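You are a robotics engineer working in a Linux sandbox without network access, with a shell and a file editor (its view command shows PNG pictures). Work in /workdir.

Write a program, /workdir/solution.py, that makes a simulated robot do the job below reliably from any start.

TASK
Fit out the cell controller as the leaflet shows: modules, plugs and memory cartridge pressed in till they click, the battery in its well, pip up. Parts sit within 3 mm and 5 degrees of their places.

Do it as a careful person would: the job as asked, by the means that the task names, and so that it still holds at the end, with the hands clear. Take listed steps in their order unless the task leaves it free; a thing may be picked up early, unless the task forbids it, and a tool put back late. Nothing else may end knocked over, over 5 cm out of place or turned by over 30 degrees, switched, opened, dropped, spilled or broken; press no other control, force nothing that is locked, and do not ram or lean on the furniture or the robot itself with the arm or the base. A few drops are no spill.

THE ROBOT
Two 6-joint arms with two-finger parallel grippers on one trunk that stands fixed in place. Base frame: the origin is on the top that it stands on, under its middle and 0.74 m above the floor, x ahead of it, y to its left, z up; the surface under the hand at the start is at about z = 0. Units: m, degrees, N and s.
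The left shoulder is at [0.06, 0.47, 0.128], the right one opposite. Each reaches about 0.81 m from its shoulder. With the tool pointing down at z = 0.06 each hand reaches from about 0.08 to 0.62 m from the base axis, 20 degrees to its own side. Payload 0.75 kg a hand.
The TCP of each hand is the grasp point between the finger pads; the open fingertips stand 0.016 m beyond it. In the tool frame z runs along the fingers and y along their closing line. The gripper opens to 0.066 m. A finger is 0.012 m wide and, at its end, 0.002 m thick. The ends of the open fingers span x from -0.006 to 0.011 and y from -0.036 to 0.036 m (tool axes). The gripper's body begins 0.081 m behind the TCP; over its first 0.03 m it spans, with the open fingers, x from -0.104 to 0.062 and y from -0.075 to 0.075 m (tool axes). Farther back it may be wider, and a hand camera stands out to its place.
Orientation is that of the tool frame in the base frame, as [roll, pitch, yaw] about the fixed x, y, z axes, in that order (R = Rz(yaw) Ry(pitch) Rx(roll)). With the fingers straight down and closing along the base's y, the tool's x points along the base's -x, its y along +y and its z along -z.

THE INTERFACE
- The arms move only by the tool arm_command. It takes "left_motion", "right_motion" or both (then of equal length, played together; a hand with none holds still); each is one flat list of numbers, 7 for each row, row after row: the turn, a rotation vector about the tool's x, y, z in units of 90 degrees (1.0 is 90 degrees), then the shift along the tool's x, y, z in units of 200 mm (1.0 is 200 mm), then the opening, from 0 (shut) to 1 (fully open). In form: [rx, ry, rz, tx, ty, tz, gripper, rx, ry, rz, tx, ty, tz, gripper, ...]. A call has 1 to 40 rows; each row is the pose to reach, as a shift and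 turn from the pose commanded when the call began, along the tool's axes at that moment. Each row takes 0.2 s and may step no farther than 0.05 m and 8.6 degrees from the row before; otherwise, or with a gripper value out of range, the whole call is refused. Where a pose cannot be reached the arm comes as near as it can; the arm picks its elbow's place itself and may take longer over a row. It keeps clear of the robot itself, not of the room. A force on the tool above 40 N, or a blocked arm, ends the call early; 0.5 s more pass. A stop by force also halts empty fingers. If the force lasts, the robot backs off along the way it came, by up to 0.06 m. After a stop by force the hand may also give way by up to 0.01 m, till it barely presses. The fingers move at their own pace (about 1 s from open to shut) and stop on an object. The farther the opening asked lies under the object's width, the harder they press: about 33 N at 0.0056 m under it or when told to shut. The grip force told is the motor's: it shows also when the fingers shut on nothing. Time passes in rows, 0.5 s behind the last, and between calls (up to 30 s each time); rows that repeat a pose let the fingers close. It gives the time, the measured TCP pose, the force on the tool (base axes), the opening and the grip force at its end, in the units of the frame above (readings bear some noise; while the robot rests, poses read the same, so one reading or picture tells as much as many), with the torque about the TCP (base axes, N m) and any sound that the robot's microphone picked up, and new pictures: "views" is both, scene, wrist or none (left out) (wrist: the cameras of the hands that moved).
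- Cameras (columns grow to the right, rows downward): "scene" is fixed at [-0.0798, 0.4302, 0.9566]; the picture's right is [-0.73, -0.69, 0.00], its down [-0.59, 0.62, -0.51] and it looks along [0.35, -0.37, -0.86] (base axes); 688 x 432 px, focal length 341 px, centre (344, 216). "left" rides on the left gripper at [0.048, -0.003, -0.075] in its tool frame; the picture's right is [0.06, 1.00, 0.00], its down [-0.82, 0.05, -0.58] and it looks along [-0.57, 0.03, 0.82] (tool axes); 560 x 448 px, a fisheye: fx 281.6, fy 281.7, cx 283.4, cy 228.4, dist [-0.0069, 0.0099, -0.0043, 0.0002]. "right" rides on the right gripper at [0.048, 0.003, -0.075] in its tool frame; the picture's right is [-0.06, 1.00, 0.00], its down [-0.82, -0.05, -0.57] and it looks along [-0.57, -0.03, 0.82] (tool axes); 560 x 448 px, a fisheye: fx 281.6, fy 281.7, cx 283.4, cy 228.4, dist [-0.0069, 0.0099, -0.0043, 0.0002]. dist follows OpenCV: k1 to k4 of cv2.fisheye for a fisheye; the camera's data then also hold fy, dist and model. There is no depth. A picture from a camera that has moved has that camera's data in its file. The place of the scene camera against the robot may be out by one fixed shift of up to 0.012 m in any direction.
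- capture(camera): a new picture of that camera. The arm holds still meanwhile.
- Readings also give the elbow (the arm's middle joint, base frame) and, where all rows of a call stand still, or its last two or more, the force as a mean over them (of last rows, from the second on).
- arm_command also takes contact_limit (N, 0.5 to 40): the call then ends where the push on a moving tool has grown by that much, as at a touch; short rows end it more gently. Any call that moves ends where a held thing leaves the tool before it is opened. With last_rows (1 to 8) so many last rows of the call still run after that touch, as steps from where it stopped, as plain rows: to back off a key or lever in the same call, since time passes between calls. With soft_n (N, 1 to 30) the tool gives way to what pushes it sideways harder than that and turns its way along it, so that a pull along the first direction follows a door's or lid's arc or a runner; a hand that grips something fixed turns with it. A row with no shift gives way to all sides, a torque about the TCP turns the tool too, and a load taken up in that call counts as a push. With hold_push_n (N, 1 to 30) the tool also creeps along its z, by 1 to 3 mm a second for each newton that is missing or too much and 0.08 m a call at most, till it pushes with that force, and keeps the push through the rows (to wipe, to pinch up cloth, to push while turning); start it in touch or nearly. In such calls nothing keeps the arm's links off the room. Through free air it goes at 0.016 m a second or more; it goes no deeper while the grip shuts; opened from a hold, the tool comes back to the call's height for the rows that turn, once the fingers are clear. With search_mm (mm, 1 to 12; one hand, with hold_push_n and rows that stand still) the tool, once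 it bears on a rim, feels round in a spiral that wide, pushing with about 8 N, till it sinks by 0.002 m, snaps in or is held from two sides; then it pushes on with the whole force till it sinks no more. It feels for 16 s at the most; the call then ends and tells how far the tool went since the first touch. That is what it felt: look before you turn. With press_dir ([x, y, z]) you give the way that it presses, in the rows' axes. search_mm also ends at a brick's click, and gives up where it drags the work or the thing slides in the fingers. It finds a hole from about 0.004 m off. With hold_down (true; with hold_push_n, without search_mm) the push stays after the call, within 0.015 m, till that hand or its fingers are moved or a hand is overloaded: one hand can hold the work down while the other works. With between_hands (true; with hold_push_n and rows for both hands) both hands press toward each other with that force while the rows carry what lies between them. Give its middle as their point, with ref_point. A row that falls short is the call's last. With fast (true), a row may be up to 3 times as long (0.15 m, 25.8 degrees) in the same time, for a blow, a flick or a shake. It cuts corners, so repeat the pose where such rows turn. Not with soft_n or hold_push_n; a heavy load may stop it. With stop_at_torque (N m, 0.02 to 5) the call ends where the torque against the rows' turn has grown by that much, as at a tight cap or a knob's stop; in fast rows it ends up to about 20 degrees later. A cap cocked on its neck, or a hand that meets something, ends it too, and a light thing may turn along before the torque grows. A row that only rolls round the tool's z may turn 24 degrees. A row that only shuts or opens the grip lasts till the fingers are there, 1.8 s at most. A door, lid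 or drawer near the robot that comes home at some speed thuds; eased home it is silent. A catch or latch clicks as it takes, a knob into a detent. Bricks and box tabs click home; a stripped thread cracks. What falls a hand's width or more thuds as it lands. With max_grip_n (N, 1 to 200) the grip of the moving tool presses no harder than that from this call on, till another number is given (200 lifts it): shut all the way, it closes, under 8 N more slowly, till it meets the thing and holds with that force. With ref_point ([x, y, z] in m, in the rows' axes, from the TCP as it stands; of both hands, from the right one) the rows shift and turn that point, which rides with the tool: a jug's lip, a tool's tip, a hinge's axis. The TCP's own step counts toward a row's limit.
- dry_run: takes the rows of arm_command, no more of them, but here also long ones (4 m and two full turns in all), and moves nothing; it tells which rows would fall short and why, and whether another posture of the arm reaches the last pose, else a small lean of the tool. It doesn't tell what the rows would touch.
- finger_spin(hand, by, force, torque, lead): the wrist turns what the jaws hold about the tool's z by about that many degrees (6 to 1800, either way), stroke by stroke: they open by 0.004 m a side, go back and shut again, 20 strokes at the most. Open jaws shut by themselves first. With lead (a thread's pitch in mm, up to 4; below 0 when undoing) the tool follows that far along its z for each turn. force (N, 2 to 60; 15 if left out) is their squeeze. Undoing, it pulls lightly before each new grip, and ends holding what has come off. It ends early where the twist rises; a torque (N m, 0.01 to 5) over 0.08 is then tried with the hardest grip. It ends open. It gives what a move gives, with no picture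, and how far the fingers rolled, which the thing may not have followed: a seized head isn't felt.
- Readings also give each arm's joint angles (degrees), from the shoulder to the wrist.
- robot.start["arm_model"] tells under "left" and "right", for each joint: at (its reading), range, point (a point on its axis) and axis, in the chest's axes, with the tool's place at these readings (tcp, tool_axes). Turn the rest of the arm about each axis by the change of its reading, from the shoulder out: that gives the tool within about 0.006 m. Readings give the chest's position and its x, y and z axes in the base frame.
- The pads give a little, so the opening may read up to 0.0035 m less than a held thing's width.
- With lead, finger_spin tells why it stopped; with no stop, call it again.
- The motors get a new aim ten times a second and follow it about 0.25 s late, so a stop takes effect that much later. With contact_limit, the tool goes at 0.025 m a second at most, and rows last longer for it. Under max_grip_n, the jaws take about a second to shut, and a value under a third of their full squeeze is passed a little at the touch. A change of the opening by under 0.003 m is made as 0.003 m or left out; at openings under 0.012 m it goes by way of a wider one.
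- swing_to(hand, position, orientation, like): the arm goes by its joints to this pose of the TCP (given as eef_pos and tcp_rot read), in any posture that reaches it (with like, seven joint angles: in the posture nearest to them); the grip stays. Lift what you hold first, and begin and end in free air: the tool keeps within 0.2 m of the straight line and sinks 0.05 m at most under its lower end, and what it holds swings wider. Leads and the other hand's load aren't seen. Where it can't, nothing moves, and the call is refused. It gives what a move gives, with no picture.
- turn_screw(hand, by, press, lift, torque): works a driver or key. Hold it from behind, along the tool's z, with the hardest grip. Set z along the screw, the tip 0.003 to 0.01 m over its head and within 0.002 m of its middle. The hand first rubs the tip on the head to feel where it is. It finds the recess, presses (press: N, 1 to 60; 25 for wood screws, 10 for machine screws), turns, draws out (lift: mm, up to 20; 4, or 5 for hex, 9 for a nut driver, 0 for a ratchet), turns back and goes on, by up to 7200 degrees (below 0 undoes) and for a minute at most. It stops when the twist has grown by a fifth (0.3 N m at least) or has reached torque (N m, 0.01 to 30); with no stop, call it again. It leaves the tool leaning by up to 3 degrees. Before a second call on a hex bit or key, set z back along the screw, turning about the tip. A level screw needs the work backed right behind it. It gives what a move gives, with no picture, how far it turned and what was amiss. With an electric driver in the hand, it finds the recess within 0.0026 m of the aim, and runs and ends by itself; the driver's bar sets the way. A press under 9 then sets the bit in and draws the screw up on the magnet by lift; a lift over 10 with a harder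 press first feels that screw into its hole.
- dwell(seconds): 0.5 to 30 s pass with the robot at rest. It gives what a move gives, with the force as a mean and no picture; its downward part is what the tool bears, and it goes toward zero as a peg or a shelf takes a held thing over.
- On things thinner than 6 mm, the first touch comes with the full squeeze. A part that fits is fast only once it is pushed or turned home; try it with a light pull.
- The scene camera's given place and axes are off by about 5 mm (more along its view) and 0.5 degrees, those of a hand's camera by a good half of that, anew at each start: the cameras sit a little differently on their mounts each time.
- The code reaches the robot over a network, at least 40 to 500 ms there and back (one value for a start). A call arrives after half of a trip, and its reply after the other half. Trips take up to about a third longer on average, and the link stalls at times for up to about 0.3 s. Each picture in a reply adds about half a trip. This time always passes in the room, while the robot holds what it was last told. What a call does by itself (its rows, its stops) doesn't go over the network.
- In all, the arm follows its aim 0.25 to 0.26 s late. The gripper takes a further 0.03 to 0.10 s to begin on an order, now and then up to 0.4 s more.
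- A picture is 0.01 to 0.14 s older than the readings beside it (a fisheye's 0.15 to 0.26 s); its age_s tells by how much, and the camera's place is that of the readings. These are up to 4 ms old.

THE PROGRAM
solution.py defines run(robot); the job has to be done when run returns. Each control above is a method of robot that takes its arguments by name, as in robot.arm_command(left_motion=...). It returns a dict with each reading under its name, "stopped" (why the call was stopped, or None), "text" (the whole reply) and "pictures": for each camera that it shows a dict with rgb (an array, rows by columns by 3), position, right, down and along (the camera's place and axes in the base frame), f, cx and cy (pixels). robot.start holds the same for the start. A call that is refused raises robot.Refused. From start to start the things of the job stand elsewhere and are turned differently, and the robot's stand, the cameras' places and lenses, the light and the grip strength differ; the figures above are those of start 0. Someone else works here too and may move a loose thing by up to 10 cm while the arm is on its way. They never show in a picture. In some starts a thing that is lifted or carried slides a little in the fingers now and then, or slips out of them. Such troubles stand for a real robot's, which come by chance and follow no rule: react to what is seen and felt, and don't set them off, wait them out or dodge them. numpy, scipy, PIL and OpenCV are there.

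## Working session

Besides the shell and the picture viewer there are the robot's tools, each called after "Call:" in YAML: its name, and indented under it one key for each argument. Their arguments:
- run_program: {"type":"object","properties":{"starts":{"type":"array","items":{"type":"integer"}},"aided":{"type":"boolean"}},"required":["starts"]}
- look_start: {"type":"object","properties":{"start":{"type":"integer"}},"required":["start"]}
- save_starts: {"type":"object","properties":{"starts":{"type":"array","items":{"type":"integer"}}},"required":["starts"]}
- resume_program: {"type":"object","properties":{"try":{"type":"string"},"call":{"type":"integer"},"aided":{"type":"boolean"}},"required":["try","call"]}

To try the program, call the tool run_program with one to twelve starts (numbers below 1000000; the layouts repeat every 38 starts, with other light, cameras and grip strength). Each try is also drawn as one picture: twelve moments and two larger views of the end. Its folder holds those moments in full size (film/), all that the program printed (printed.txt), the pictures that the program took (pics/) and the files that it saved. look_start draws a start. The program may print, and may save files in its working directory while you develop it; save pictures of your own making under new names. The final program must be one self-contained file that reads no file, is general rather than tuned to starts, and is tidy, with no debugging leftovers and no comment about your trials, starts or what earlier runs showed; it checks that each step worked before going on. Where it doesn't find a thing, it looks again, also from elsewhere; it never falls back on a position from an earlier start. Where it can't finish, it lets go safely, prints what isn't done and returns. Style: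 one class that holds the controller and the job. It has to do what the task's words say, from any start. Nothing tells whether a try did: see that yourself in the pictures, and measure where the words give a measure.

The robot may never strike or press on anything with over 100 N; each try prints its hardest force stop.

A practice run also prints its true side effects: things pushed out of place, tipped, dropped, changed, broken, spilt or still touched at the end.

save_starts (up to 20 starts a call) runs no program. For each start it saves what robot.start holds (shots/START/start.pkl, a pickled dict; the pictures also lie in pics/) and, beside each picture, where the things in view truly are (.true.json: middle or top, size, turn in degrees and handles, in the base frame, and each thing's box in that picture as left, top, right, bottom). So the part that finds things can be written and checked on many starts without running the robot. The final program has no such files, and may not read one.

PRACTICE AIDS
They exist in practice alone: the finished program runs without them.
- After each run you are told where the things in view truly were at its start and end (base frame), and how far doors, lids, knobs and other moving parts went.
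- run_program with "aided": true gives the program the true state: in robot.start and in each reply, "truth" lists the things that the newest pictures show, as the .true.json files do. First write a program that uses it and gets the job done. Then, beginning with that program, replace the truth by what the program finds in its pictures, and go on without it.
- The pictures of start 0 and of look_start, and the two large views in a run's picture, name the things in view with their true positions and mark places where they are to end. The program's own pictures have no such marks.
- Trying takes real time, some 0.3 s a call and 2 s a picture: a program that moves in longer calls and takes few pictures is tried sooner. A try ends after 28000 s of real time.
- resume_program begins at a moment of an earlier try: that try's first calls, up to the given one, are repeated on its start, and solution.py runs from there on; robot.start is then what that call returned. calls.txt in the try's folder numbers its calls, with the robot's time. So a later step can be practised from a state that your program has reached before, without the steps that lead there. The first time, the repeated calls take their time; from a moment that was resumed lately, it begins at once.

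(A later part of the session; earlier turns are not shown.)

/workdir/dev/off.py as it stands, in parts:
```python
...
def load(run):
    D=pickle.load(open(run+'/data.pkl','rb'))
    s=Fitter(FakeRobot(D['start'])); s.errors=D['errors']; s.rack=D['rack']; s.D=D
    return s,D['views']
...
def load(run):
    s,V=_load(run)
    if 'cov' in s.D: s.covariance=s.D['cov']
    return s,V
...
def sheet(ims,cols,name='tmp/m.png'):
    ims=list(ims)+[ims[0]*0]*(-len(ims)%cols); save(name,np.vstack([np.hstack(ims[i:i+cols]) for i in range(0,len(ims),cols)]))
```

```bash
cd /workdir && cat dev/devbase.py dev/e7.py dev/e9run.py dev/off.py dev/lg.py; ls runs shots | head -100; cat runs/014_start8/log.txt | head -150
```

```text
import pickle, time, sys, traceback
np.set_printoptions(precision=3, suppress=True, linewidth=200)
class Spy:
    def __init__(s, robot):
        s.r = robot; s.start = robot.start; s.Refused = robot.Refused; s.log = []; s.n = 0
    def __getattr__(s, name):
        def f(**kw):
            s.n += 1
            r = getattr(s.r, name)(**kw)
            s.log.append((name, kw, {k: v for k, v in r.items() if k != 'pictures'}))
            return r
        return f
LOG = open('log.txt', 'w')
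def say(*a):
    print(*a, file=LOG, flush=True)
class Exp(Fitter):
    def picture(s, hand, tag=''):
        v = Fitter.picture(s, hand)
        s.views.append(dict({k: x for k, x in v.items() if k not in ('smooth', 'open')}, tag=tag or sys._getframe(1).f_code.co_name, part=s.part, n=s.robot.n, truth=s.truth(), held=s.held[hand], where=dict(s.where), errors={h: e.copy() for h, e in s.errors.items()}, rack=s.rack))
        return v
    def truth(s):
        for l in s.robot.log[-3:]: s.TR.update({t['name']: t for t in l[2].get('truth') or []})
        return dict(s.TR)
    def calib(s, h, n):
        r = s.random.uniform
        for i in range(n):
            def gain(q):
                cam, J = s.camera_rates(h, q)
                return np.linalg.slogdet(np.eye(6) + np.linalg.inv(spread([.7, .7, .7, .2, .2, .2])) @ J @ s.covariance @ J.T)[1]
            v = s.look_from(h, [s.aimed(h, apply(s.rack, np.array([0.03, -0.01, 0.02])), r(0.18, 0.3), r(0, 40), r(-180, 180), r(-180, 180), (r(-.2, 0.1), r(-.15, .15), 1)) for _ in range(300)], gain, 0.035)
            g = inv(s.camera(v)) @ s.rack
            T, I, sc = s.search_rack(v, g, 0.05, 2)
            if sc > 0.5: s.calibrate(v, T, I)
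            say('cal', h, 'score %.2f' % sc, None if T is None else to_twist(T @ inv(g)) / TWIST_UNIT)
    def setup(s, n=7):
        s.views = []; s.part = None
        s.TR = {t['name']: t for t in s.robot.start['truth']}
        for h in HANDS:
            s.resume_control(h)
        for h in HANDS:
            T = s.tool(h); T[0, 3] = 0.25; T[2, 3] = 0.27
            s.slide(h, T, 1.0)
        s.make_room('left')
        for x, pitch in ((0.2, -3), (0.2, 12), (0.2, -15)):
            s.travel('left', pose([x, 0.08, 0.24], turn(Y, -pitch) @ DOWN), views='wrist')
            v = s.picture('left', 'first'); cam = s.camera(v)
            T, I, sc = s.search_rack(v, inv(cam) @ pose([0.24, 0, 0], turn(Z, -90)), 0.16, 3)
            if sc > 0.5: break
        lf = s.TR['leaflet']; s.leaflet = pose(np.array(lf['centre']) * (1, 1, 0), turn(Z, lf['yaw']))
        W = cam @ T; s.rack = pose([W[0, 3], W[1, 3], 0], turn(Z, heading(W[:3, 0])))
        s.calibrate(v, T, I); say('first', sc, s.rack[:2, 3], heading(s.rack[:3, 0]))
        s.calib('left', n); s.calib('right', n)
        for n, t in s.truth().items():
            if n in PARTS: s.where[n] = s.resting(n, np.array(t['centre']), 'upright' if 'battery' in n else 'side', 0)
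    def inspect(s, n, rests=None):
        r = s.random.uniform
        for k in range(4):
            T = s.where[n]; h = 'left' if T[1, 3] > 0 else 'right'
            bearing = (lambda: r(-180, 180)) if k == 0 else (lambda: heading(T[:3, 2]) + r(-30, 30) + 180 * s.random.integers(2))
            v = s.look_from(h, [s.aimed(h, T[:3, 3], r(0.15, 0.2), r(20 + 4 * k, 40 + 4 * k), bearing(), r(-180, 180), (r(-.3, 0), 0, 1)) for _ in range(200)])
            if v is None: continue
            f = s.recognise(v, n, T[:3, 3], 0.015, rests or ['upright' if 'battery' in n else 'side'])
            say('inspect', n, f and f[1:])
            if f:
                s.where[n] = pose(f[0][:3, 3], s.levelled(f[0][:3, :3]))
                if f[3] >= 0.8: return
        raise Trouble('not seen')
    def dump(s):
        pickle.dump(dict(views=s.views, errors=s.errors, rack=s.rack, mount=s.mount, log=s.robot.log, TR=s.TR, start=s.robot.start, cov=s.covariance), open('data.pkl', 'wb'))
    def extra(s):
        import re
        return ' | '.join(l for l in s.reply['text'].split('\n') if not re.match(r'(t:|left_|right_|chest|left joints|right joints|truth)', l))[:200]
def run(robot):
    s = Exp(Spy(robot)); r = s.random.uniform
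    try:
        s.setup()
        for n in list(PARTS):
            s.part = n
            if 'module' not in n and SEATS[n][0] + ' module' not in s.fitted: continue
            try:
                s.inspect(n)
                for k in range(5):
                    t = time.process_time()
                    g = [x for x in sorted(s.fitting_grips(n, s.where[n]), key=lambda x: -x[0])[:3] if s.takeable(x[1], n, x[2])]
                    if g:
                        say('FIT', n, g[0][1])
                        s.pick(g[0][1], n, g[0][2]); s.insert(g[0][1]); break
                    hand, tool, goal = s.plan_move(n)
                    say('plan', n, hand, 'tilt %.0f' % np.degrees(np.arcsin(tool[2, 0])), s.where[n][:2, 3], goal[:3, 3], round(goal[2, 2]), 'cpu %.1f' % (time.process_time() - t))
                    s.pick(hand, n, tool)
                    s.set_down(hand, goal)
            except Trouble as e:
                say('TROUBLE', n, e); print(n, e)
                if any(s.held.values()): break
    except Exception:
        say(traceback.format_exc()); print('exception')
    finally:
        s.dump()
import sys, pickle, time, glob, json
SRC=sorted(glob.glob('/workdir/src/*.py'))
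exec(''.join(open(f).read() for f in SRC))
np.set_printoptions(precision=3, suppress=True, linewidth=200)
class FakeRobot:
    def __init__(s,start): s.start=start
def load(run):
    D=pickle.load(open(run+'/data.pkl','rb'))
    s=Fitter(FakeRobot(D['start'])); s.errors=D['errors']; s.rack=D['rack']; s.D=D
    return s,D['views']
def save(name,rgb): cv2.imwrite(name,np.ascontiguousarray(np.clip(rgb,0,255).astype(np.uint8)[...,::-1]))
def grid(im,xs,ys,step,label=2):
    im=np.ascontiguousarray(np.clip(im,0,255).astype(np.uint8))
    for k in range(int(np.ceil(min(xs)/step)),int(max(xs)/step)+1):
        c=int(np.argmin(abs(xs-k*step))); im[::3,c]=(255,255,0) if k else (255,0,0)
        if k%label==0: cv2.putText(im,'%d'%round(k*step*1000),(c-8,10),0,.33,(255,255,255))
    for k in range(int(np.ceil(min(ys)/step)),int(max(ys)/step)+1):
        c=int(np.argmin(abs(ys-k*step))); im[c,::3]=(255,255,0) if k else (255,0,0)
        if k%label==0: cv2.putText(im,'%d'%round(k*step*1000),(0,c+3),0,.33,(255,255,255))
    return im
def ready(s,v):
    v=dict(v); v['smooth']=cv2.GaussianBlur(v['rgb'].astype(np.float32),(0,0),0.7); v['open']=s.unhidden(v); return v
_load=load
def load(run):
    s,V=_load(run)
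    if 'cov' in s.D: s.covariance=s.D['cov']
    return s,V
PAL={'table':(0,110,110),'grey':(170,170,170),'blue':(40,90,255),'red':(255,30,30),'green':(40,220,40),'yellow':(255,255,0),'purple':(190,60,255),'orange':(255,150,0)}
def classim(s,v):
    m=s.colours(v); return sum(m[k][...,None]*np.array(PAL[k]) for k in m)
def crop(s,v,n,T,size=150,rgb=None,edges=None):
    M=inv(s.camera(v))@T; c=s.project(v,M[:3,3]); r=1.15*np.linalg.norm(HALF[n])*v['f']/np.linalg.norm(M[:3,3])+3
    S=size/(2*r); A=np.array([[S,0,size/2-S*c[0]],[0,S,size/2-S*c[1]]])
    im=cv2.warpAffine(v['rgb'] if rgb is None else rgb,A,(size,size),flags=cv2.INTER_CUBIC)
    E=s.part_edges(n,inv(M)[:3,3]) if edges is None else edges
    for u,e in zip(s.project(v,apply(M,E[:,:3]))*S+A[:,2],E):
        cv2.circle(im,np.int32(u*16),10,(255,255,255) if e[2]>0 else (255,0,255),-1,cv2.LINE_AA,4)
    return np.ascontiguousarray(im[::-1,::-1])
def sheet(ims,cols,name='tmp/m.png'):
    ims=list(ims)+[ims[0]*0]*(-len(ims)%cols); save(name,np.vstack([np.hstack(ims[i:i+cols]) for i in range(0,len(ims),cols)]))
import pickle,sys,re
D=pickle.load(open(sys.argv[1]+'/data.pkl','rb'))
a,b=(int(sys.argv[2]),int(sys.argv[3])) if len(sys.argv)>2 else (0,9999)
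for i,(n,kw,r) in enumerate(D['log']):
    if not a<=i+1<=b: continue
    x=[l for l in r['text'].split('\n') if not re.match(r'(t:|left_|right_|chest|left joints|right joints|truth)',l)]
    h='left' if 'left_motion' in kw or kw.get('hand')=='left' else 'right'
    if x or len(sys.argv)>2: print(i+1,n,h,len(kw.get(h+'_motion',[]))//7,r.get('t'),r.get(h+'_eef_pos'),r.get(h+'_force'),r.get(h+'_grip_width'),r.get(h+'_joint angles') if len(sys.argv)>4 else '',r['stopped'],' | '.join(x)[:400])
runs:
002_start1
004_start0
005_start0
006_start1
006_start2
006_start3
007_start0
007_start1
007_start2
007_start3
007_start4
007_start8
008_start1
009_start0
009_start11
009_start17
009_start2
009_start22
009_start24
009_start3
009_start35
009_start5
009_start8
010_start3
010_start8
011_start0
011_start1
012_start0
013_start1
013_start3
013_start8
014_start1
014_start8

shots:
0
1
10
11
12
13
14
15
16
17
18
19
2
20
21
22
23
24
25
26
27
28
29
3
30
31
32
33
34
35
36
37
38
39
4
5
6
7
8
9
first 0.6750992585299812 [0.242 0.019] -92.6927508262915
cal left score 0.65 [-8.166 -2.53  -4.72   1.234  1.23   0.769]
cal left score 0.65 [ 1.249  4.688 -0.57  -0.288 -0.114  0.036]
cal left score 0.64 [ 0.595 -0.724 -0.406 -0.519 -0.163  0.169]
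cal left score 0.68 [ 1.195  1.706  0.513  0.33  -0.649  0.038]
cal left score 0.73 [-0.001  0.782 -0.139 -0.007 -0.144  0.043]
cal left score 0.65 [-2.053  0.47   0.089  0.098  0.399  0.208]
cal left score 0.63 [ 1.468 -1.566 -0.36  -0.163 -0.354 -0.122]
cal right score 0.74 [-6.127  4.594 -0.141  0.896  0.13   0.248]
cal right score 0.68 [ 0.536  5.589  5.905  0.308  0.266 -0.393]
cal right score 0.70 [-2.792 -2.092 -1.636 -0.568  0.576 -0.007]
cal right score 0.71 [-1.075 -0.154  2.     0.195 -0.234 -0.524]
cal right score 0.69 [-2.44  -0.443 -0.437 -0.065  0.594 -0.01 ]
cal right score 0.68 [ 1.831  1.187 -0.683  0.215 -0.286 -0.318]
cal right score 0.68 [ 2.051 -1.03  -1.359 -0.275 -0.296 -0.12 ]
inspect power module (0.8519533276557922, np.float64(0.7332250795179993), np.float64(21.095248028140738))
plan power module left tilt 0 [0.452 0.458] [0.259 0.222 0.022] 0 cpu 1.4
hover power module 0.86 0.81 [ 0.    -0.182  1.395 -0.336 -0.    -0.   ] marks 18.2
down [ 0.839 -0.071  0.161 -0.007  0.209 -0.092]
shut 0.0577 33.5 [1.8, -0.3, 8.1]
grip power module 0.73 0.73 [-0.655  0.023 -1.773 -0.309  0.03   0.201] [0.261 0.068 5.881]
grip power module 0.79 0.79 [ 0.029  0.027 -0.085 -0.112  0.003  0.063] [0.291 0.107 5.796]
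set [-0.178 -0.73  -0.371 -0.086 -0.144 -0.369] [-0.1, -1.4, 9.6] None
plan power module left tilt 35 [0.259 0.222] [0.254 0.226 0.029] 1 cpu 0.7
hover power module 0.92 0.88 [ 0.     0.206  1.101  0.565 -0.    -0.   ] marks 14.1
down [-1.023  0.816 -0.674 -0.203 -0.173  0.136]
shut 0.0514 33.2 [0.4, -4.0, 4.3]
grip power module 0.92 0.94 [ 0.204  0.241 -0.061  0.009  0.204  0.1  ] [3.032 0.245 8.276]
grip power module 0.80 0.83 [-0.241 -0.005  0.72  -0.095  0.134  0.024] [2.811 0.255 8.988]
set [-0.707 -0.354 -0.677 -0.107  0.026  0.287] [-0.5, 0.7, 6.5] None
FIT power module left
hover power module 0.68 0.78 [ 1.745  1.579  0.    -0.     0.     0.09 ] marks 7.8
down [ 0.414 -0.072  0.018 -0.062 -0.185  0.088]
shut 0.0514 33.3 [2.0, 0.5, 5.9]
grip power module 0.81 0.82 [-0.983  0.296 -0.133 -0.184 -0.098 -0.076] [ 0.633  0.352 17.937]
grip power module 0.81 0.81 [ 0.13  -0.01   0.025 -0.062 -0.241  0.096] [ 0.686  0.362 17.963]
rack 0.69 [ 0.207 -0.507 -0.372  0.041  0.015 -0.099]
off [-1.986  0.475 36.468 -0.148  0.501 -0.126] true [0.246, 0.117, 0.107]
grip power module 0.79 0.80 [ 0.08  -0.017 -0.108  0.069  0.109  0.035] [ 0.8    0.324 17.855]
rack 0.74 [ 0.258  0.44   0.672  0.278 -0.07  -0.111]
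off [  0.046  -1.885 -15.382  -0.339   0.233   0.148] true [0.243, 0.116, 0.055]
grip power module 0.80 0.80 [-0.017  0.032  0.018 -0.097 -0.062 -0.013] [ 0.763  0.386 17.873]
rack 0.73 [ 0.735 -0.389  0.141  0.132 -0.063  0.01 ]
off [ -1.766   1.671 -14.61    0.129   0.236  -0.211] true [0.246, 0.118, 0.056]
grip power module 0.78 0.78 [ 0.009 -0.037 -0.02   0.064  0.074  0.014] [ 0.795  0.329 17.852]
rack 0.74 [-0.344  0.347 -0.434  0.269  0.065 -0.058]
off [  0.466  -1.217 -14.41   -0.288  -0.081   0.096] true [0.244, 0.116, 0.056]
push 0 [-0.027  0.564  5.666  0.268 -0.13  -0.07 ] [-0.2, -0.7, 14.1] 
push 4 [ 0.043  0.401  4.974  0.267 -0.227 -0.047] [0.6, 1.3, 16.9] 
push 8 [-0.022  0.206  4.529  0.235 -0.27  -0.063] [-0.2, 1.9, 17.4] 
push 12 [-0.022  0.206  4.529  0.235 -0.27  -0.063] [-2.8, 6.4, 14.9] 
push 16 [-0.01   0.212  4.491  0.239 -0.278 -0.063] [0.1, 1.3, 18.5] 
push 20 [-0.08   0.286  4.227  0.133 -0.367 -0.058] [-0.9, 2.5, 18.7] 
push 24 [-0.346  0.285  0.418 -0.065 -0.024 -0.05 ] [-0.8, 3.3, 18.1] heard: snap
push 28 [-0.346  0.285  0.418 -0.065 -0.024 -0.05 ] [1.2, -0.9, 22.6] 
push 32 [-0.01   0.333  0.421 -0.026 -0.099 -0.06 ] [0.3, 1.4, 24.7] 
push 36 [-0.01   0.333  0.421 -0.026 -0.099 -0.06 ] [-0.8, 2.3, 30.3] 
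END power module False [0.245, 0.117, 0.041] -90.0 0 [0.245 0.117 0.041] -89.83334914243035
inspect processor module (0.8523252606391907, np.float64(0.8209023255736749), np.float64(12.59517083803267))
plan processor module left tilt 0 [0.376 0.213] [0.338 0.176 0.022] 0 cpu 1.6
hover processor module 0.90 0.86 [ 0.    -0.494  0.183  0.162 -0.     0.   ] marks 7.7
down [-0.397  0.869 -0.455  0.149 -0.001  0.049]
shut 0.0514 33.3 [2.2, -0.9, 7.8]
grip processor module 0.79 0.79 [-0.617  0.347 -1.194  0.024  0.097 -0.039] [1.688 0.342 6.938]
grip processor module 0.76 0.75 [-0.012  0.074  0.021  0.159  0.058 -0.005] [1.683 0.397 6.959]
set [ 1.248  0.23  -0.922 -0.258 -0.022  0.229] [0.1, 0.1, 8.9] None
plan processor module left tilt 35 [0.338 0.176] [0.359 0.162 0.029] 1 cpu 0.4
hover processor module 0.91 0.83 [ 0.     0.213 -2.499 -0.403  0.    -0.   ] marks 9.2
down [ 0.292  1.041 -0.085 -0.127 -0.057 -0.305]
shut 0.0514 32.6 [1.5, -1.8, 7.1]
grip processor module 0.95 0.96 [-0.213  0.215 -0.859 -0.017  0.035 -0.008] [1.638 0.217 7.068]
grip processor module 0.79 0.80 [-0.127  0.095  0.4   -0.031  0.095 -0.091] [1.523 0.314 7.465]
set [-1.221 -0.523 -1.995 -0.423 -0.145  0.181] [-4.6, 2.2, 9.7] None
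FIT processor module left
hover processor module 0.70 0.81 [ 2.464  1.472 -0.    -0.     0.     0.442] marks 0.0
down [ 0.425 -0.661 -0.046  0.021 -0.126 -0.18 ]
shut 0.0514 33.0 [-2.0, 2.0, 5.6]
grip processor module 0.79 0.78 [-0.4    0.333 -0.366 -0.166  0.06  -0.139] [ 0.991  0.383 18.222]
grip processor module 0.86 0.87 [-0.107 -0.043  0.044 -0.092  0.204  0.022] [ 0.948  0.371 18.262]
rack 0.70 [ 0.561 -0.486 -0.114 -0.005 -0.106 -0.125]
off [-1.201  1.233 36.577 -0.051  0.037  0.174] true [0.246, 0.068, 0.108]
grip processor module 0.79 0.81 [ 0.027  0.043 -0.207 -0.136  0.212 -0.02 ] [ 1.044  0.456 18.051]
rack 0.66 [ 0.351  0.005  0.456  0.082 -0.276 -0.153]
off [  0.372   0.028 -14.072  -0.157   0.224   0.173] true [0.245, 0.067, 0.056]
push 0 [-0.239  0.272  6.028 -0.028  0.016 -0.096] [-0.7, 1.3, 9.4] 
push 4 [-0.154  0.308  5.137  0.007 -0.064 -0.099] [-0.5, 0.8, 11.5] 
push 8 [-0.478  0.156  4.015  0.021 -0.097 -0.11 ] [-0.7, 1.5, 12.7] 
push 12 [-0.45   0.167  3.872  0.03  -0.119 -0.207] [-0.1, 0.4, 13.7] 
push 16 [-0.596  0.096  3.018  0.067 -0.203 -0.251] [-2.7, 6.0, 12.6] 
push 20 [-0.604  0.119  3.02   0.161 -0.16  -0.33 ] [-0.6, -0.5, 16.3] 
push 24 [-0.414  0.254 -0.468  0.154 -0.151 -0.33 ] [1.6, -1.4, 15.8] heard: snap
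push 28 [-0.476  0.294 -0.679  0.196 -0.102 -0.309] [-1.6, 4.4, 18.2] 
push 32 [-0.476  0.294 -0.679  0.196 -0.102 -0.309] [-1.7, 4.2, 22.6] 
push 36 [-0.514  0.277 -0.885  0.185 -0.078 -0.309] [-1.2, 4.7, 26.5] 
END processor module False [0.245, 0.068, 0.041] -90.0 0 [0.245 0.068 0.041] -89.83334914243035
inspect input module (0.7706184387207031, np.float64(0.8094010057728841), np.float64(12.325146472734765))
plan input module left tilt 0 [0.411 0.326] [0.357 0.139 0.013] 0 cpu 1.3
hover input module 0.85 0.85 [ 0.     1.309  0.243 -0.167 -0.     0.   ] marks 11.7
down [-0.635 -0.288 -0.157 -0.102  0.249  0.123]
shut 0.0573 32.8 [2.0, -1.6, 6.3]
grip input module 0.89 0.90 [ 0.237  0.488 -1.134  0.233  0.164 -0.032] [2.936 0.454 6.785]
grip input module 0.89 0.89 [ 0.195 -0.109 -0.279  0.109  0.082  0.052] [3.14  0.335 6.503]
set [-0.419  0.591 -1.096 -0.219  0.028  0.377] [1.6, -1.3, 8.1] None
plan input module left tilt 35 [0.357 0.139] [0.349 0.14  0.029] 1 cpu 0.4
hover input module 0.74 0.82 [-0.    -0.192 -0.036 -0.476  0.    -0.   ] marks 8.0
down [ 0.323  0.383  0.141  0.18   0.167 -0.108]
shut 0.0511 33.3 [1.3, -0.9, 4.6]
grip input module 0.89 0.93 [ 0.44   0.177 -1.06  -0.033 -0.091 -0.043] [2.424 0.18  6.126]
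grip input module 0.77 0.84 [-0.5   -0.035  0.849 -0.103  0.256  0.004] [1.952 0.156 6.964]
set [-1.481 -0.023 -1.613 -0.282 -0.163  0.271] [-4.6, 2.5, 6.4] None
FIT input module left
hover input module 0.41 0.71 [ 1.584  0.528 -0.    -0.    -0.    -0.101] marks 4.3
down [ 0.16   0.634  0.071 -0.076 -0.122  0.144]
shut 0.0511 32.7 [-1.5, 2.8, 4.6]
grip input module 0.72 0.74 [-0.238  0.366 -0.599 -0.124  0.007 -0.029] [ 1.225  0.405 17.814]
grip input module 0.80 0.81 [-0.123  0.01   0.118 -0.135  0.233 -0.046] [ 1.175  0.456 17.926]
rack 0.64 [-0.051  0.491 -0.287  0.116 -0.107 -0.057]
off [ 0.692 -1.152 36.204 -0.371 -0.304  0.259] true [0.244, 0.026, 0.107]
grip input module 0.77 0.79 [-0.058 -0.049 -0.741 -0.012  0.527 -0.049] [ 1.282  0.41  17.174]
rack 0.52 [ 0.716 -0.322  0.641 -0.07  -0.316 -0.057]
off [ -0.566   1.19  -13.81    0.126  -0.409   0.213] true [0.246, 0.028, 0.056]
grip input module 0.80 0.79 [-0.043 -0.009  0.008 -0.032  0.158 -0.045] [ 1.287  0.409 17.178]
rack 0.54 [ 0.243 -0.299 -0.552  0.073 -0.297  0.03 ]
off [ -0.321   1.082 -14.339  -0.142  -0.169   0.026] true [0.246, 0.027, 0.056]
grip input module 0.81 0.81 [ 0.022 -0.014 -0.015  0.006  0.045 -0.04 ] [ 1.323  0.393 17.162]
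rack 0.52 [ 0.161 -0.244 -0.451 -0.104 -0.276  0.021]
off [ -0.05    0.435 -14.875   0.243   0.068   0.059] true [0.245, 0.027, 0.055]
push 0 [-0.342  1.172  6.328 -0.156 -0.162  0.035] [0.2, -0.8, 11.4] 
push 4 [-0.224  1.081  5.653 -0.162 -0.252  0.043] [-0.1, -1.4, 15.0] 
push 8 [-0.356  0.959  4.778 -0.194 -0.387  0.055] [-1.1, 2.7, 12.5] 
push 12 [-0.456  0.958  4.677 -0.194 -0.387  0.056] [1.4, -3.0, 16.0] 
push 16 [-0.545  0.922  4.472 -0.144 -0.509  0.055] [-2.0, 6.0, 13.6] 
push 20 [-0.535  0.926  4.429 -0.141 -0.515  0.055] [0.8, 0.1, 17.7] 
push 24 [-0.588  0.918  1.135 -0.148 -0.498  0.055] [-2.0, 4.9, 14.1] heard: snap
push 28 [-0.581  0.706  0.718 -0.126 -0.436  0.084] [-0.2, -1.6, 22.0] 
push 32 [-0.581  0.706  0.718 -0.126 -0.436  0.084] [-2.5, 2.2, 27.3] 
push 36 [-0.581  0.706  0.718 -0.126 -0.436  0.084] [-4.4, 11.1, 25.6] 
END input module False [0.245, 0.028, 0.041] -90.0 0 [0.245 0.028 0.041] -89.83334914243035
inspect output module (0.7889552712440491, np.float64(0.8399086890371447), np.float64(15.49709505358574))
plan output module right tilt 0 [ 0.111 -0.052] [ 0.142 -0.028  0.013] 0 cpu 1.6
hover output module 0.78 0.77 [ 0.    -0.562 -0.829  0.276 -0.     0.   ] marks 20.5
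down [ 0.276  0.003  0.311  0.064 -0.008  0.143]
shut 0.0573 32.8 [0.7, 2.7, 6.5]
grip output module 0.88 0.88 [-1.283  0.374 -0.009 -0.066  0.011  0.086] [0.423 0.386 7.481]
grip output module 0.92 0.92 [ 0.03  -0.003 -0.138  0.024  0.009  0.129] [0.453 0.38  7.343]
set [ 0.49  -0.209 -0.787 -0.156  0.008  0.009] [0.9, 0.8, 7.2] None
plan output module right tilt 35 [ 0.142 -0.028] [ 0.156 -0.068  0.029] 1 cpu 0.6
hover output module 0.69 0.81 [-0.    -1.115 -0.34  -0.07   0.     0.   ] marks 8.4
down [-0.097  0.454 -0.19   0.021 -0.011 -0.034]
shut 0.0511 33.3 [1.7, 0.4, 4.0]
```

View /workdir/start0/pics/000_scene.png

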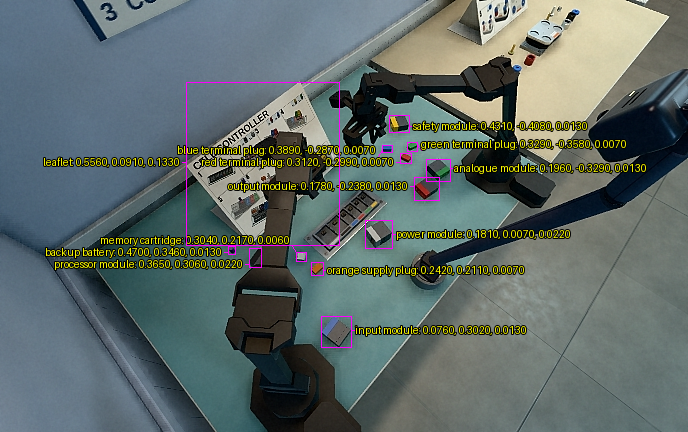

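```bash
cd /workdir && grep -n "inspect backup" runs/014_start8/log.txt | head -1; sed -n '/inspect backup/,$p' runs/014_start8/log.txt | cut -c1-150 | head -170
```

```text
255:inspect backup battery (0.7582322955131531, np.float64(0.5406126936262995), 1.0)
inspect backup battery (0.7582322955131531, np.float64(0.5406126936262995), 1.0)
FIT backup battery left
hover backup battery 0.85 0.45 [-1.049 -0.215  0.    -0.    -0.    -0.   ] marks 1.0
TROUBLE backup battery it is not where it was
inspect orange supply plug (0.7873826026916504, np.float64(0.5494352183534961), np.float64(0.903467781750184))
plan orange supply plug left tilt 0 [0.083 0.216] [0.147 0.122 0.007] 0 cpu 1.7
hover orange supply plug 0.83 0.61 [ 0.    -0.681  0.546 -1.395 -0.    -0.   ] marks 4.1
down [ 0.546  0.34  -0.039  0.049  0.006 -0.142]
shut 0.0289 32.8 [0.0, 1.5, 1.7]
grip orange supply plug 0.52 0.88 [-2.571  0.497  4.044  0.08  -0.037 -0.176] [-1.652  0.477 15.795]
grip orange supply plug 0.85 0.81 [-0.138  0.059 -0.015 -0.006  0.226 -0.002] [-1.728  0.538 15.786]
set [ 1.815  0.585  0.1   -0.056 -0.191  0.001] [0.1, -0.2, 3.9] None
plan orange supply plug left tilt 35 [0.147 0.122] [0.112 0.104 0.01 ] 1 cpu 0.4
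hover orange supply plug 0.65 0.94 [ 0.    -0.424  4.583 -0.63   0.    -0.   ] marks 0.0
hover orange supply plug 0.61 0.86 [ 0.     0.538 -0.611  0.211 -0.     0.   ] marks 0.0
down [-0.414  0.382  0.198 -0.032  0.096  0.152]
shut 0.0289 33.2 [0.4, -1.3, 3.3]
grip orange supply plug 0.86 0.94 [-0.638  0.208 -0.021  0.117  1.205 -0.092] [ 2.144  0.175 14.27 ]
grip orange supply plug 0.74 0.87 [-2.     0.181  4.27  -0.098  0.826  0.011] [ 0.349  0.381 18.508]
set [-0.244  1.265  0.702  0.12  -0.053  0.005] [-0.4, -0.5, 3.1] None
FIT orange supply plug left
hover orange supply plug 0.80 0.56 [ 4.41  -1.831 -0.    -0.    -0.     0.028] marks 3.9
hover orange supply plug 0.79 0.63 [ 0.567  1.    -0.     0.     0.    -0.306] marks 4.1
down [ 0.569 -0.567 -0.359  0.024  0.158  0.133]
shut 0.0289 32.8 [0.5, -3.2, 8.0]
grip orange supply plug 0.64 0.79 [ 0.431  0.206  2.35  -0.141 -2.954 -0.008] [ 0.97   0.253 21.447]
grip orange supply plug 0.48 0.89 [-2.463  0.154  1.353  0.188  5.575 -0.081] [ 0.587  0.334 22.605]
rack 0.55 [ 0.983  0.396 -0.174  0.131  0.598 -0.069] module 0.61 [-0.039 -0.184 -0.01   0.002  0.014  0.084]
off [-1.765  1.418 17.793 -0.133  5.205  0.239] true [0.235, 0.118, 0.099]
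grip orange supply plug 0.79 0.78 [ 0.188 -0.131 -0.399  0.074  0.048 -0.016] [ 0.794  0.173 22.206]
rack 0.61 [0.809 0.026 0.334 0.043 0.656 0.049] module 0.75 [-0.013 -0.16  -0.038 -0.003  0.004  0.138]
off [0.837 1.215 6.965 0.255 0.01  0.035] true [0.237, 0.118, 0.088]
grip orange supply plug 0.80 0.81 [-0.068  0.278  0.116 -0.024  0.094  0.034] [ 0.763  0.461 22.321]
rack 0.60 [1.264 0.245 0.407 0.151 0.494 0.035] module 0.71 [-0.019 -0.171 -0.029 -0.001  0.01  -0.04 ]
off [-0.67   0.081  6.535 -0.335  0.314  0.203] true [0.235, 0.116, 0.088]
grip orange supply plug 0.75 0.75 [-0.001 -0.153  0.019  0.066  0.008  0.002] [ 0.766  0.283 22.34 ]
rack 0.59 [ 0.524 -0.104 -0.147  0.007  0.64   0.049] module 0.69 [ 0.003 -0.111 -0.035 -0.003  0.006  0.094]
off [ 1.313  1.161  7.172  0.09  -0.092  0.026] true [0.237, 0.117, 0.088]
push 0 [ 0.942  0.06   7.186 -0.411 -0.113  0.101] [-0.2, -0.9, 14.8] 
push 4 [ 1.183 -0.042  6.737 -0.482 -0.195  0.101] [0.3, 1.1, 17.3] 
push 8 [ 1.136 -0.175  5.829 -0.643 -0.271  0.101] [0.1, -0.1, 17.7] 
push 12 [ 1.174 -0.164  5.817 -0.645 -0.37   0.103] [0.4, -1.2, 19.9] 
push 16 [ 1.179 -0.17   5.768 -0.651 -0.373  0.104] [-2.1, 6.1, 16.5] 
push 20 [ 1.189 -0.182  5.67  -0.664 -0.38   0.105] [0.2, -0.1, 20.9] 
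push 24 [ 1.199 -0.195  5.572 -0.677 -0.387  0.106] [-0.4, 1.3, 24.0] 
push 28 [ 1.124  0.314  4.899 -0.607 -0.408  0.118] [-2.1, 4.4, 25.8] 
push 32 [ 1.132  0.306  4.761 -0.615 -0.412  0.119] [-1.0, 3.7, 29.3] 
push 36 [ 0.958  0.755  1.274 -0.164 -0.197  0.213] [-2.2, 4.6, 29.5] heard: snap
END orange supply plug False [0.237, 0.117, 0.072] -90.0 2 [0.237 0.117 0.068] 0.16665085756965275
inspect memory cartridge (0.8727486729621887, np.float64(0.7812907279659977), np.float64(1.4362032757972807))
plan memory cartridge left tilt 0 [0.168 0.265] [0.159 0.102 0.006] 0 cpu 2.3
hover memory cartridge 0.89 0.78 [ 0.    -0.588 -1.15  -0.652 -0.     0.   ] marks 1.2
down [-0.576 -1.187  0.793  0.207 -0.097 -0.177]
shut 0.0207 32.5 [2.1, -3.0, 6.1]
grip memory cartridge 0.63 0.75 [ 0.011  0.333  2.074 -0.028 -1.329  0.003] [ 2.623  0.339 14.242]
grip memory cartridge 0.74 0.87 [-0.407 -0.106 -1.002  0.011  2.72  -0.065] [ 2.89   0.227 13.1  ]
set [-1.096  0.19   0.266  0.145  0.099 -0.11 ] [0.1, -0.3, 6.9] None
plan memory cartridge left tilt 35 [0.159 0.102] [0.193 0.197 0.013] 1 cpu 0.5
hover memory cartridge 0.88 0.97 [ 0.    -0.419  0.054  0.134  0.    -0.   ] marks 2.0
down [-0.033 -0.854 -0.639 -0.084 -0.165  0.038]
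shut 0.0207 33.1 [0.4, 3.4, 2.6]
grip memory cartridge 0.86 0.93 [-0.101  0.316  1.107  0.04   0.064 -0.033] [ 2.477  0.304 16.511]
grip memory cartridge 0.78 0.89 [-1.52   0.123  2.995 -0.04   0.62   0.003] [ 1.135  0.439 19.478]
set [-0.682  0.239  0.218 -0.047  0.261 -0.105] [0.9, 4.4, 2.2] None
FIT memory cartridge left
hover memory cartridge 0.80 0.76 [ 4.297  1.831 -0.     0.     0.     0.312] marks 0.3
hover memory cartridge 0.80 0.74 [ 0.4   -0.38   0.     0.     0.    -0.274] marks -0.0
down [ 0.161  0.257 -0.605 -0.022  0.01  -0.198]
shut 0.0207 32.5 [1.4, -2.0, 6.3]
grip memory cartridge 0.70 0.73 [-0.462  0.124  0.347 -0.025  0.101 -0.005] [ 1.777  0.133 20.622]
grip memory cartridge 0.75 0.83 [ 0.599 -0.009 -0.597  0.026 -0.06  -0.071] [ 2.355  0.112 20.028]
rack 0.55 [-0.615  0.765 -1.095 -0.106  0.029  0.109] module 0.55 [-0.25  -0.118 -0.067  0.005  0.025 -0.348]
off [-0.026 -1.14  18.332  0.131 -0.27   0.478] true [0.237, 0.078, 0.101]
grip memory cartridge 0.84 0.89 [ 0.208  0.052 -0.47  -0.006 -0.153 -0.019] [ 2.509  0.166 19.564]
rack 0.57 [-0.002  0.441  0.204 -0.128  0.034  0.309] module 0.50 [-0.288 -0.17  -0.026  0.01   0.009 -0.468]
off [-0.471  0.709  4.513 -0.205 -0.027  0.063] true [0.239, 0.078, 0.087]
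grip memory cartridge 0.87 0.89 [ 0.195 -0.007 -0.294 -0.018 -0.157  0.001] [ 2.65   0.164 19.277]
rack 0.52 [-0.369 -0.036 -0.561 -0.185 -0.345  0.266] module 0.43 [-0.53  -0.215 -0.04   0.011  0.035 -0.463]
off [0.29  1.378 5.897 0.151 0.711 0.078] true [0.24, 0.078, 0.088]
grip memory cartridge 0.87 0.89 [ 0.111 -0.012 -0.183 -0.002 -0.137 -0.014] [ 2.715  0.152 19.1  ]
rack 0.56 [-0.396  0.366 -0.633 -0.121  0.131  0.231] module 0.52 [-0.307 -0.106 -0.083  0.003  0.012 -0.445]
off [-0.347  0.575  5.112 -0.167 -0.371 -0.042] true [0.239, 0.078, 0.087]
push 0 [ 0.303  0.461 10.371  0.273 -0.432  0.156] [-0.9, 1.9, 17.1] 
push 4 [ 0.497  0.382  8.883  0.273 -0.531  0.172] [-1.4, 3.2, 17.2] 
push 8 [ 0.499  0.384  8.683  0.273 -0.531  0.172] [-1.3, 2.9, 17.8] 
push 12 [ 0.48   0.206  7.539  0.271 -0.623  0.188] [-0.3, 1.5, 16.8] heard: snap
push 16 [ 0.396  0.025  6.852  0.241 -0.664  0.209] [-0.6, 3.1, 16.1] 
push 20 [ 0.399  0.015  6.789  0.256 -0.696  0.224] [0.2, -0.5, 21.3] 
push 24 [ 0.399  0.015  6.789  0.256 -0.696  0.224] [-0.2, 0.6, 28.0] 
push 28 [ 0.446  0.037  6.79   0.262 -0.708  0.224] [-0.8, 2.5, 31.8] 
push 32 [ 0.553  0.087  6.6    0.294 -0.778  0.224] [-0.1, 1.7, 32.9] 
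push 36 [ 0.581  0.101  6.601  0.297 -0.786  0.224] [-1.1, 4.1, 36.8] 
END memory cartridge False [0.238, 0.078, 0.075] -90.0 0 [0.238 0.077 0.07 ] -89.83334914243035
inspect blue terminal plug (0.9222255349159241, np.float64(0.7183899453942626), np.float64(2.575858102695801))
plan blue terminal plug left tilt 0 [0.328 0.062] [0.34  0.084 0.007] 0 cpu 1.9
hover blue terminal plug 0.87 0.76 [ 0.     0.321  0.868  0.455  0.    -0.   ] marks 0.0
down [-0.23   0.365 -0.463  0.089  0.104 -0.115]
shut 0.0189 33.3 [-1.3, 0.4, 3.8]
grip blue terminal plug 0.75 0.77 [-0.148  0.254  0.547  0.026  0.154  0.008] [ 2.752  0.249 12.282]
grip blue terminal plug 0.80 0.82 [ 0.091  0.092  0.144 -0.004 -0.17   0.061] [ 2.807  0.344 12.434]
set [-0.509  1.424  0.057 -0.177 -0.295 -0.305] [0.2, -2.5, 3.3] None
plan blue terminal plug left tilt -55 [0.34  0.084] [0.351 0.124 0.01 ] 1 cpu 0.8
hover blue terminal plug 0.51 0.69 [ 0.    -0.534 -3.043  0.41  -0.    -0.   ] marks 3.5
hover blue terminal plug 0.54 0.68 [-0.     0.272 -0.837 -0.043 -0.    -0.   ] marks 3.6
down [-0.571  0.352 -1.469 -0.19   0.194  0.027]
shut 0.0307 33.1 [1.4, 0.6, 6.2]
grip blue terminal plug 0.75 0.93 [-2.161 -0.414  1.446 -0.167 -0.445  0.189] [-0.014 -0.356 19.013]
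grip blue terminal plug 0.77 0.91 [ 0.891  0.066 -2.714  0.034  3.729 -0.024] [ 2.113 -0.302 16.26 ]
set [-0.276 -0.654 -0.416  0.077 -0.11   0.091] [-5.3, 5.3, 1.8] None
FIT blue terminal plug left
hover blue terminal plug 0.49 0.84 [ 2.764 -1.035  0.    -0.    -0.    -0.337] marks 4.1
down [ 0.516  0.688  0.531  0.173  0.182 -0.052]
shut 0.0307 32.8 [2.6, -3.4, 8.2]
grip blue terminal plug 0.75 0.74 [-0.562  0.331  0.884 -0.1   -0.672  0.12 ] [ 0.819  0.365 18.561]
grip blue terminal plug 0.70 0.75 [ 0.359  0.079 -1.078  0.01   0.218 -0.042] [ 1.248  0.44  17.479]
rack 0.63 [-0.517  0.765 -0.737 -0.031 -0.109 -0.102] module 0.70 [-0.019  0.138 -0.057  0.002  0.002  0.033]
off [ 0.389 -1.579 21.544 -0.002 -0.345  0.175] true [0.238, 0.027, 0.1]
grip blue terminal plug 0.76 0.79 [ 0.334  0.008 -0.63  -0.03  -0.027  0.023] [ 1.574  0.459 16.85 ]
rack 0.65 [ 0.209 -0.42   0.796 -0.14  -0.385  0.007] module 0.70 [-0.072  0.087 -0.048  0.001  0.022  0.062]
off [-0.902  2.176  6.189  0.253  0.426 -0.202] true [0.241, 0.028, 0.084]
grip blue terminal plug 0.76 0.82 [ 0.327 -0.022 -0.518 -0.004 -0.129  0.035] [ 1.863  0.439 16.335]
rack 0.64 [-0.29   0.579 -0.028 -0.039 -0.185 -0.017] module 0.71 [-0.088  0.112 -0.068 -0.001  0.018  0.071]
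off [-0.321 -1.01   7.248 -0.119  0.134 -0.011] true [0.238, 0.028, 0.085]
grip blue terminal plug 0.78 0.78 [ 0.018 -0.049 -0.043 -0.017 -0.1    0.057] [ 1.852  0.397 16.295]
rack 0.64 [-0.202 -0.654  0.366 -0.134 -0.352 -0.045] module 0.70 [-0.093  0.137 -0.068  0.001  0.019  0.059]
off [-0.628  2.207  6.269  0.185  0.406  0.183] true [0.241, 0.028, 0.084]
push 0 [ 1.011  1.034  8.703  0.068 -0.186  0.013] [1.0, -0.8, 16.0] 
push 4 [ 0.963  1.022  7.64   0.122 -0.318  0.014] [0.1, 0.0, 16.0] 
push 8 [ 0.951  1.051  7.553  0.241 -0.61   0.018] [0.4, -0.6, 17.1] 
push 12 [ 0.887  1.034  6.458  0.325 -0.816  0.02 ] [0.6, 0.1, 16.3] 
push 16 [ 0.748  0.984  5.191  0.268 -0.675  0.02 ] [-0.1, 3.7, 14.2] heard: snap
push 20 [ 0.727  0.977  5.     0.259 -0.654  0.02 ] [0.8, -0.4, 19.1] 
push 24 [ 0.825  0.915  4.672  0.252 -0.704  0.029] [0.7, 1.1, 22.5] 
push 28 [ 0.859  0.836  4.55   0.266 -0.739  0.034] [-0.7, -1.6, 27.4] 
push 32 [ 0.847  0.832  4.445  0.261 -0.728  0.04 ] [-1.8, 7.0, 28.2] 
push 36 [ 0.843  0.843  4.446  0.261 -0.728  0.041] [-2.8, 8.6, 30.0] 
END blue terminal plug False [0.239, 0.028, 0.072] -90.0 1 [0.239 0.028 0.068] -89.83334914243035
inspect red terminal plug (0.8295016884803772, np.float64(0.6969557495414239), np.float64(3.2023394107818604))
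plan red terminal plug left tilt -55 [ 0.38  -0.133] [ 0.348 -0.019  0.01 ] 1 cpu 0.7
hover red terminal plug 0.60 0.66 [ 0.     0.668 -3.22  -0.289 -0.    -0.   ] marks 4.4
down [ 0.66   0.255 -1.572 -0.066  0.154  0.013]
shut 0.0311 32.5 [-2.8, 5.4, 7.1]
grip red terminal plug 0.61 0.96 [-2.719 -0.026  3.751 -0.117 -0.882  0.162] [-2.25   0.014 22.302]
grip red terminal plug 0.64 0.92 [ 1.749  0.035 -3.69  -0.049  0.751 -0.02 ] [-0.208  0.068 18.639]
set [-2.582 -0.973  0.299  0.096 -0.158 -0.422] [-5.7, 6.3, 2.9] None
FIT red terminal plug left
hover red terminal plug 0.79 0.72 [ 3.139 -0.09   0.     0.    -0.     0.389] marks 4.9
down [-0.277 -0.486  1.522 -0.138 -0.082  0.003]
shut 0.0307 32.5 [3.8, -7.3, 6.1]
grip red terminal plug 0.74 0.78 [-0.551  0.283  0.807  0.047 -0.348 -0.113] [ 2.014  0.265 16.894]
grip red terminal plug 0.55 0.79 [ 0.364  0.065  1.901  0.208 -1.898 -0.343] [ 1.819  0.258 18.853]
rack 0.57 [ 0.761  0.509 -0.184 -0.235  0.297  0.208] module 0.51 [ 0.031 -0.015 -0.1   -0.003 -0.013 -0.325]
off [-0.459  0.815 15.733  0.266 -2.22   0.407] true [0.24, -0.001, 0.098]
grip red terminal plug 0.77 0.71 [-0.084  0.135  0.26  -0.05   0.008  0.039] [ 1.737  0.411 19.113]
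rack 0.56 [ 0.254  0.435 -0.124 -0.142  0.533  0.232] module 0.55 [-0.245  0.435  0.035  0.014  0.017 -0.203]
off [ 0.576  1.027  5.266  0.009 -0.236 -0.349] true [0.24, -0.003, 0.088]
grip red terminal plug 0.71 0.81 [-0.902 -0.021 -1.6    0.004  3.187  0.133] [ 1.894  0.395 17.387]
rack 0.57 [ 0.53   0.489 -0.322 -0.114  0.417  0.15 ] module 0.53 [-0.171  0.16  -0.039  0.006  0.004 -0.27 ]
off [-1.994  1.558  7.94   0.177  3.598  0.165] true [0.241, -0.001, 0.089]
grip red terminal plug 0.62 0.75 [ 1.296 -0.031 -3.068  0.08  -0.191  0.015] [ 3.132  0.34  14.326]
rack 0.56 [ 0.584  0.835 -0.207 -0.128  0.293  0.051] module 0.49 [ 0.117 -0.035 -0.139 -0.004 -0.036 -0.371]
off [-1.461  0.569  9.491 -0.191  0.084  0.195] true [0.24, -0.002, 0.087]
push 0 [ 0.483 -0.03   9.735  0.261 -0.38  -0.168] [-0.5, 0.8, 15.4] 
push 4 [ 1.367 -0.005  9.564  0.349 -0.568 -0.212] [-0.2, 0.0, 17.7] 
push 8 [ 1.32  -0.024  8.811  0.436 -0.801 -0.211] [-4.0, 10.3, 13.0] 
push 12 [ 1.32  -0.024  8.811  0.436 -0.801 -0.211] [0.0, 0.5, 17.3] 
push 16 [ 1.325 -0.028  8.783  0.435 -0.805 -0.109] [-2.6, 4.8, 17.6] 
push 20 [ 1.421 -0.119  8.284  0.614 -0.807 -0.094] [-0.5, 3.9, 19.0] 
push 24 [ 1.231 -0.165  6.295  0.537 -0.597 -0.152] [-4.1, 8.7, 18.2] heard: snap
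push 28 [ 1.046  0.213  5.892  0.523 -0.553 -0.173] [0.3, -2.0, 26.5] 
```

```bash
cd /workdir && ls runs/014_start8 runs/014_start8/film shots/0 shots/0/pics; cat shots/0/pics/000_scene.true.json | head -c 2500; du -sh runs; df -h . | tail -1
```

```text
runs/014_start8:
calls.txt
data.pkl
film
film.png
log.txt
pics
printed.txt
solution.py

runs/014_start8/film:
00_0s.png
01_46s.png
02_86s.png
03_141s.png
04_209s.png
05_296s.png
06_422s.png
07_589s.png
08_767s.png
09_950s.png
10_1111s.png
11_1268s.png

shots/0:
pics
start.pkl

shots/0/pics:
000_left.json
000_left.png
000_left.true.json
000_right.json
000_right.png
000_right.true.json
000_scene.json
000_scene.png
000_scene.true.json
{"time_s": 0.0, "things": [{"name": "backup battery", "centre": [0.47, 0.346, 0.013], "size": [0.014, 0.014, 0.025], "yaw": 126.0, "tilt": 0, "foot_top_z": [0.0, 0.025], "box": [228, 246, 235, 254]}, {"name": "power module", "centre": [0.181, 0.007, 0.022], "size": [0.044, 0.052, 0.058], "yaw": -87.0, "tilt": 90, "foot_top_z": [0.0, 0.044], "box": [365, 220, 392, 248]}, {"name": "processor module", "centre": [0.365, 0.306, 0.022], "size": [0.044, 0.052, 0.058], "yaw": -152.0, "tilt": 90, "foot_top_z": [0.0, 0.044], "box": [249, 248, 261, 267]}, {"name": "input module", "centre": [0.076, 0.302, 0.013], "size": [0.026, 0.052, 0.058], "yaw": -165.0, "tilt": 90, "foot_top_z": [0.0, 0.026], "box": [321, 316, 351, 347]}, {"name": "output module", "centre": [0.178, -0.238, 0.013], "size": [0.026, 0.052, 0.058], "yaw": -92.0, "tilt": 90, "foot_top_z": [0.0, 0.026], "box": [414, 177, 439, 200]}, {"name": "analogue module", "centre": [0.196, -0.329, 0.013], "size": [0.026, 0.052, 0.058], "yaw": 157.0, "tilt": 90, "foot_top_z": [0.0, 0.026], "box": [426, 159, 450, 181]}, {"name": "safety module", "centre":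 [0.431, -0.408, 0.013], "size": [0.026, 0.052, 0.058], "yaw": -116.0, "tilt": 90, "foot_top_z": [0.0, 0.026], "box": [389, 115, 409, 132]}, {"name": "blue terminal plug", "centre": [0.389, -0.287, 0.007], "size": [0.014, 0.032, 0.02], "yaw": 132.0, "tilt": 90, "foot_top_z": [0.0, 0.014], "box": [382, 145, 392, 152]}, {"name": "red terminal plug", "centre": [0.312, -0.299, 0.007], "size": [0.014, 0.032, 0.02], "yaw": 101.0, "tilt": 90, "foot_top_z": [0.0, 0.014], "box": [400, 153, 411, 163]}, {"name": "green terminal plug", "centre": [0.329, -0.358, 0.007], "size": [0.014, 0.032, 0.02], "yaw": 161.0, "tilt": 90, "foot_top_z": [0.0, 0.014], "box": [407, 142, 417, 151]}, {"name": "yellow terminal plug", "centre": [0.54, -0.245, 0.007], "size": [0.014, 0.032, 0.02], "yaw": 106.0, "tilt": 90, "foot_top_z": [0.0, 0.014]}, {"name": "orange supply plug", "centre": [0.242, 0.211, 0.007], "size": [0.03, 0.014, 0.02], "yaw": 87.0, "tilt": 90, "foot_top_z": [0.0, 0.014], "box": [311, 262, 323, 275]}, {"name": "memory cartridge", "centre": [0.304, 0.217, 0.006], "size": [0.012, 0.022, 0.026], "yaw": 34.0, "tilt": 90, "foot_top_z": [0.0, 0.012], "box": [296, 252, 306, 261]}, {"name": "leaflet", "centre": [0.556, 0.091, 0.133], "size": [0.42, 0.193, 0.265], "yaw": -86.0, "tilt": 0, "foot_top_z": [0.0, 0.265], "box": [186, 82, 339, 245]}]}1.7G	runs
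/dev/vda        252G  3.3G   78G   4% /
```

```bash
cd /workdir && cat > dev/r1.py <<'EOF'
exec(open('dev/off.py').read())
s,V=load('runs/014_start8')
ims=[]
for n in ['power module','processor module','output module','orange supply plug','memory cartridge','green terminal plug']:
    vs=[v for v in V if v['part']==n and v['tag']=='measure_grip']
    v=vs[-1]
    im=v['rgb'][::-1,::-1][110:340,150:410]
    ims.append(cv2.resize(im,None,fx=2,fy=2,interpolation=cv2.INTER_CUBIC))
sheet(ims,3)
EOF
python3 dev/r1.py
```

```text
(no output)
```

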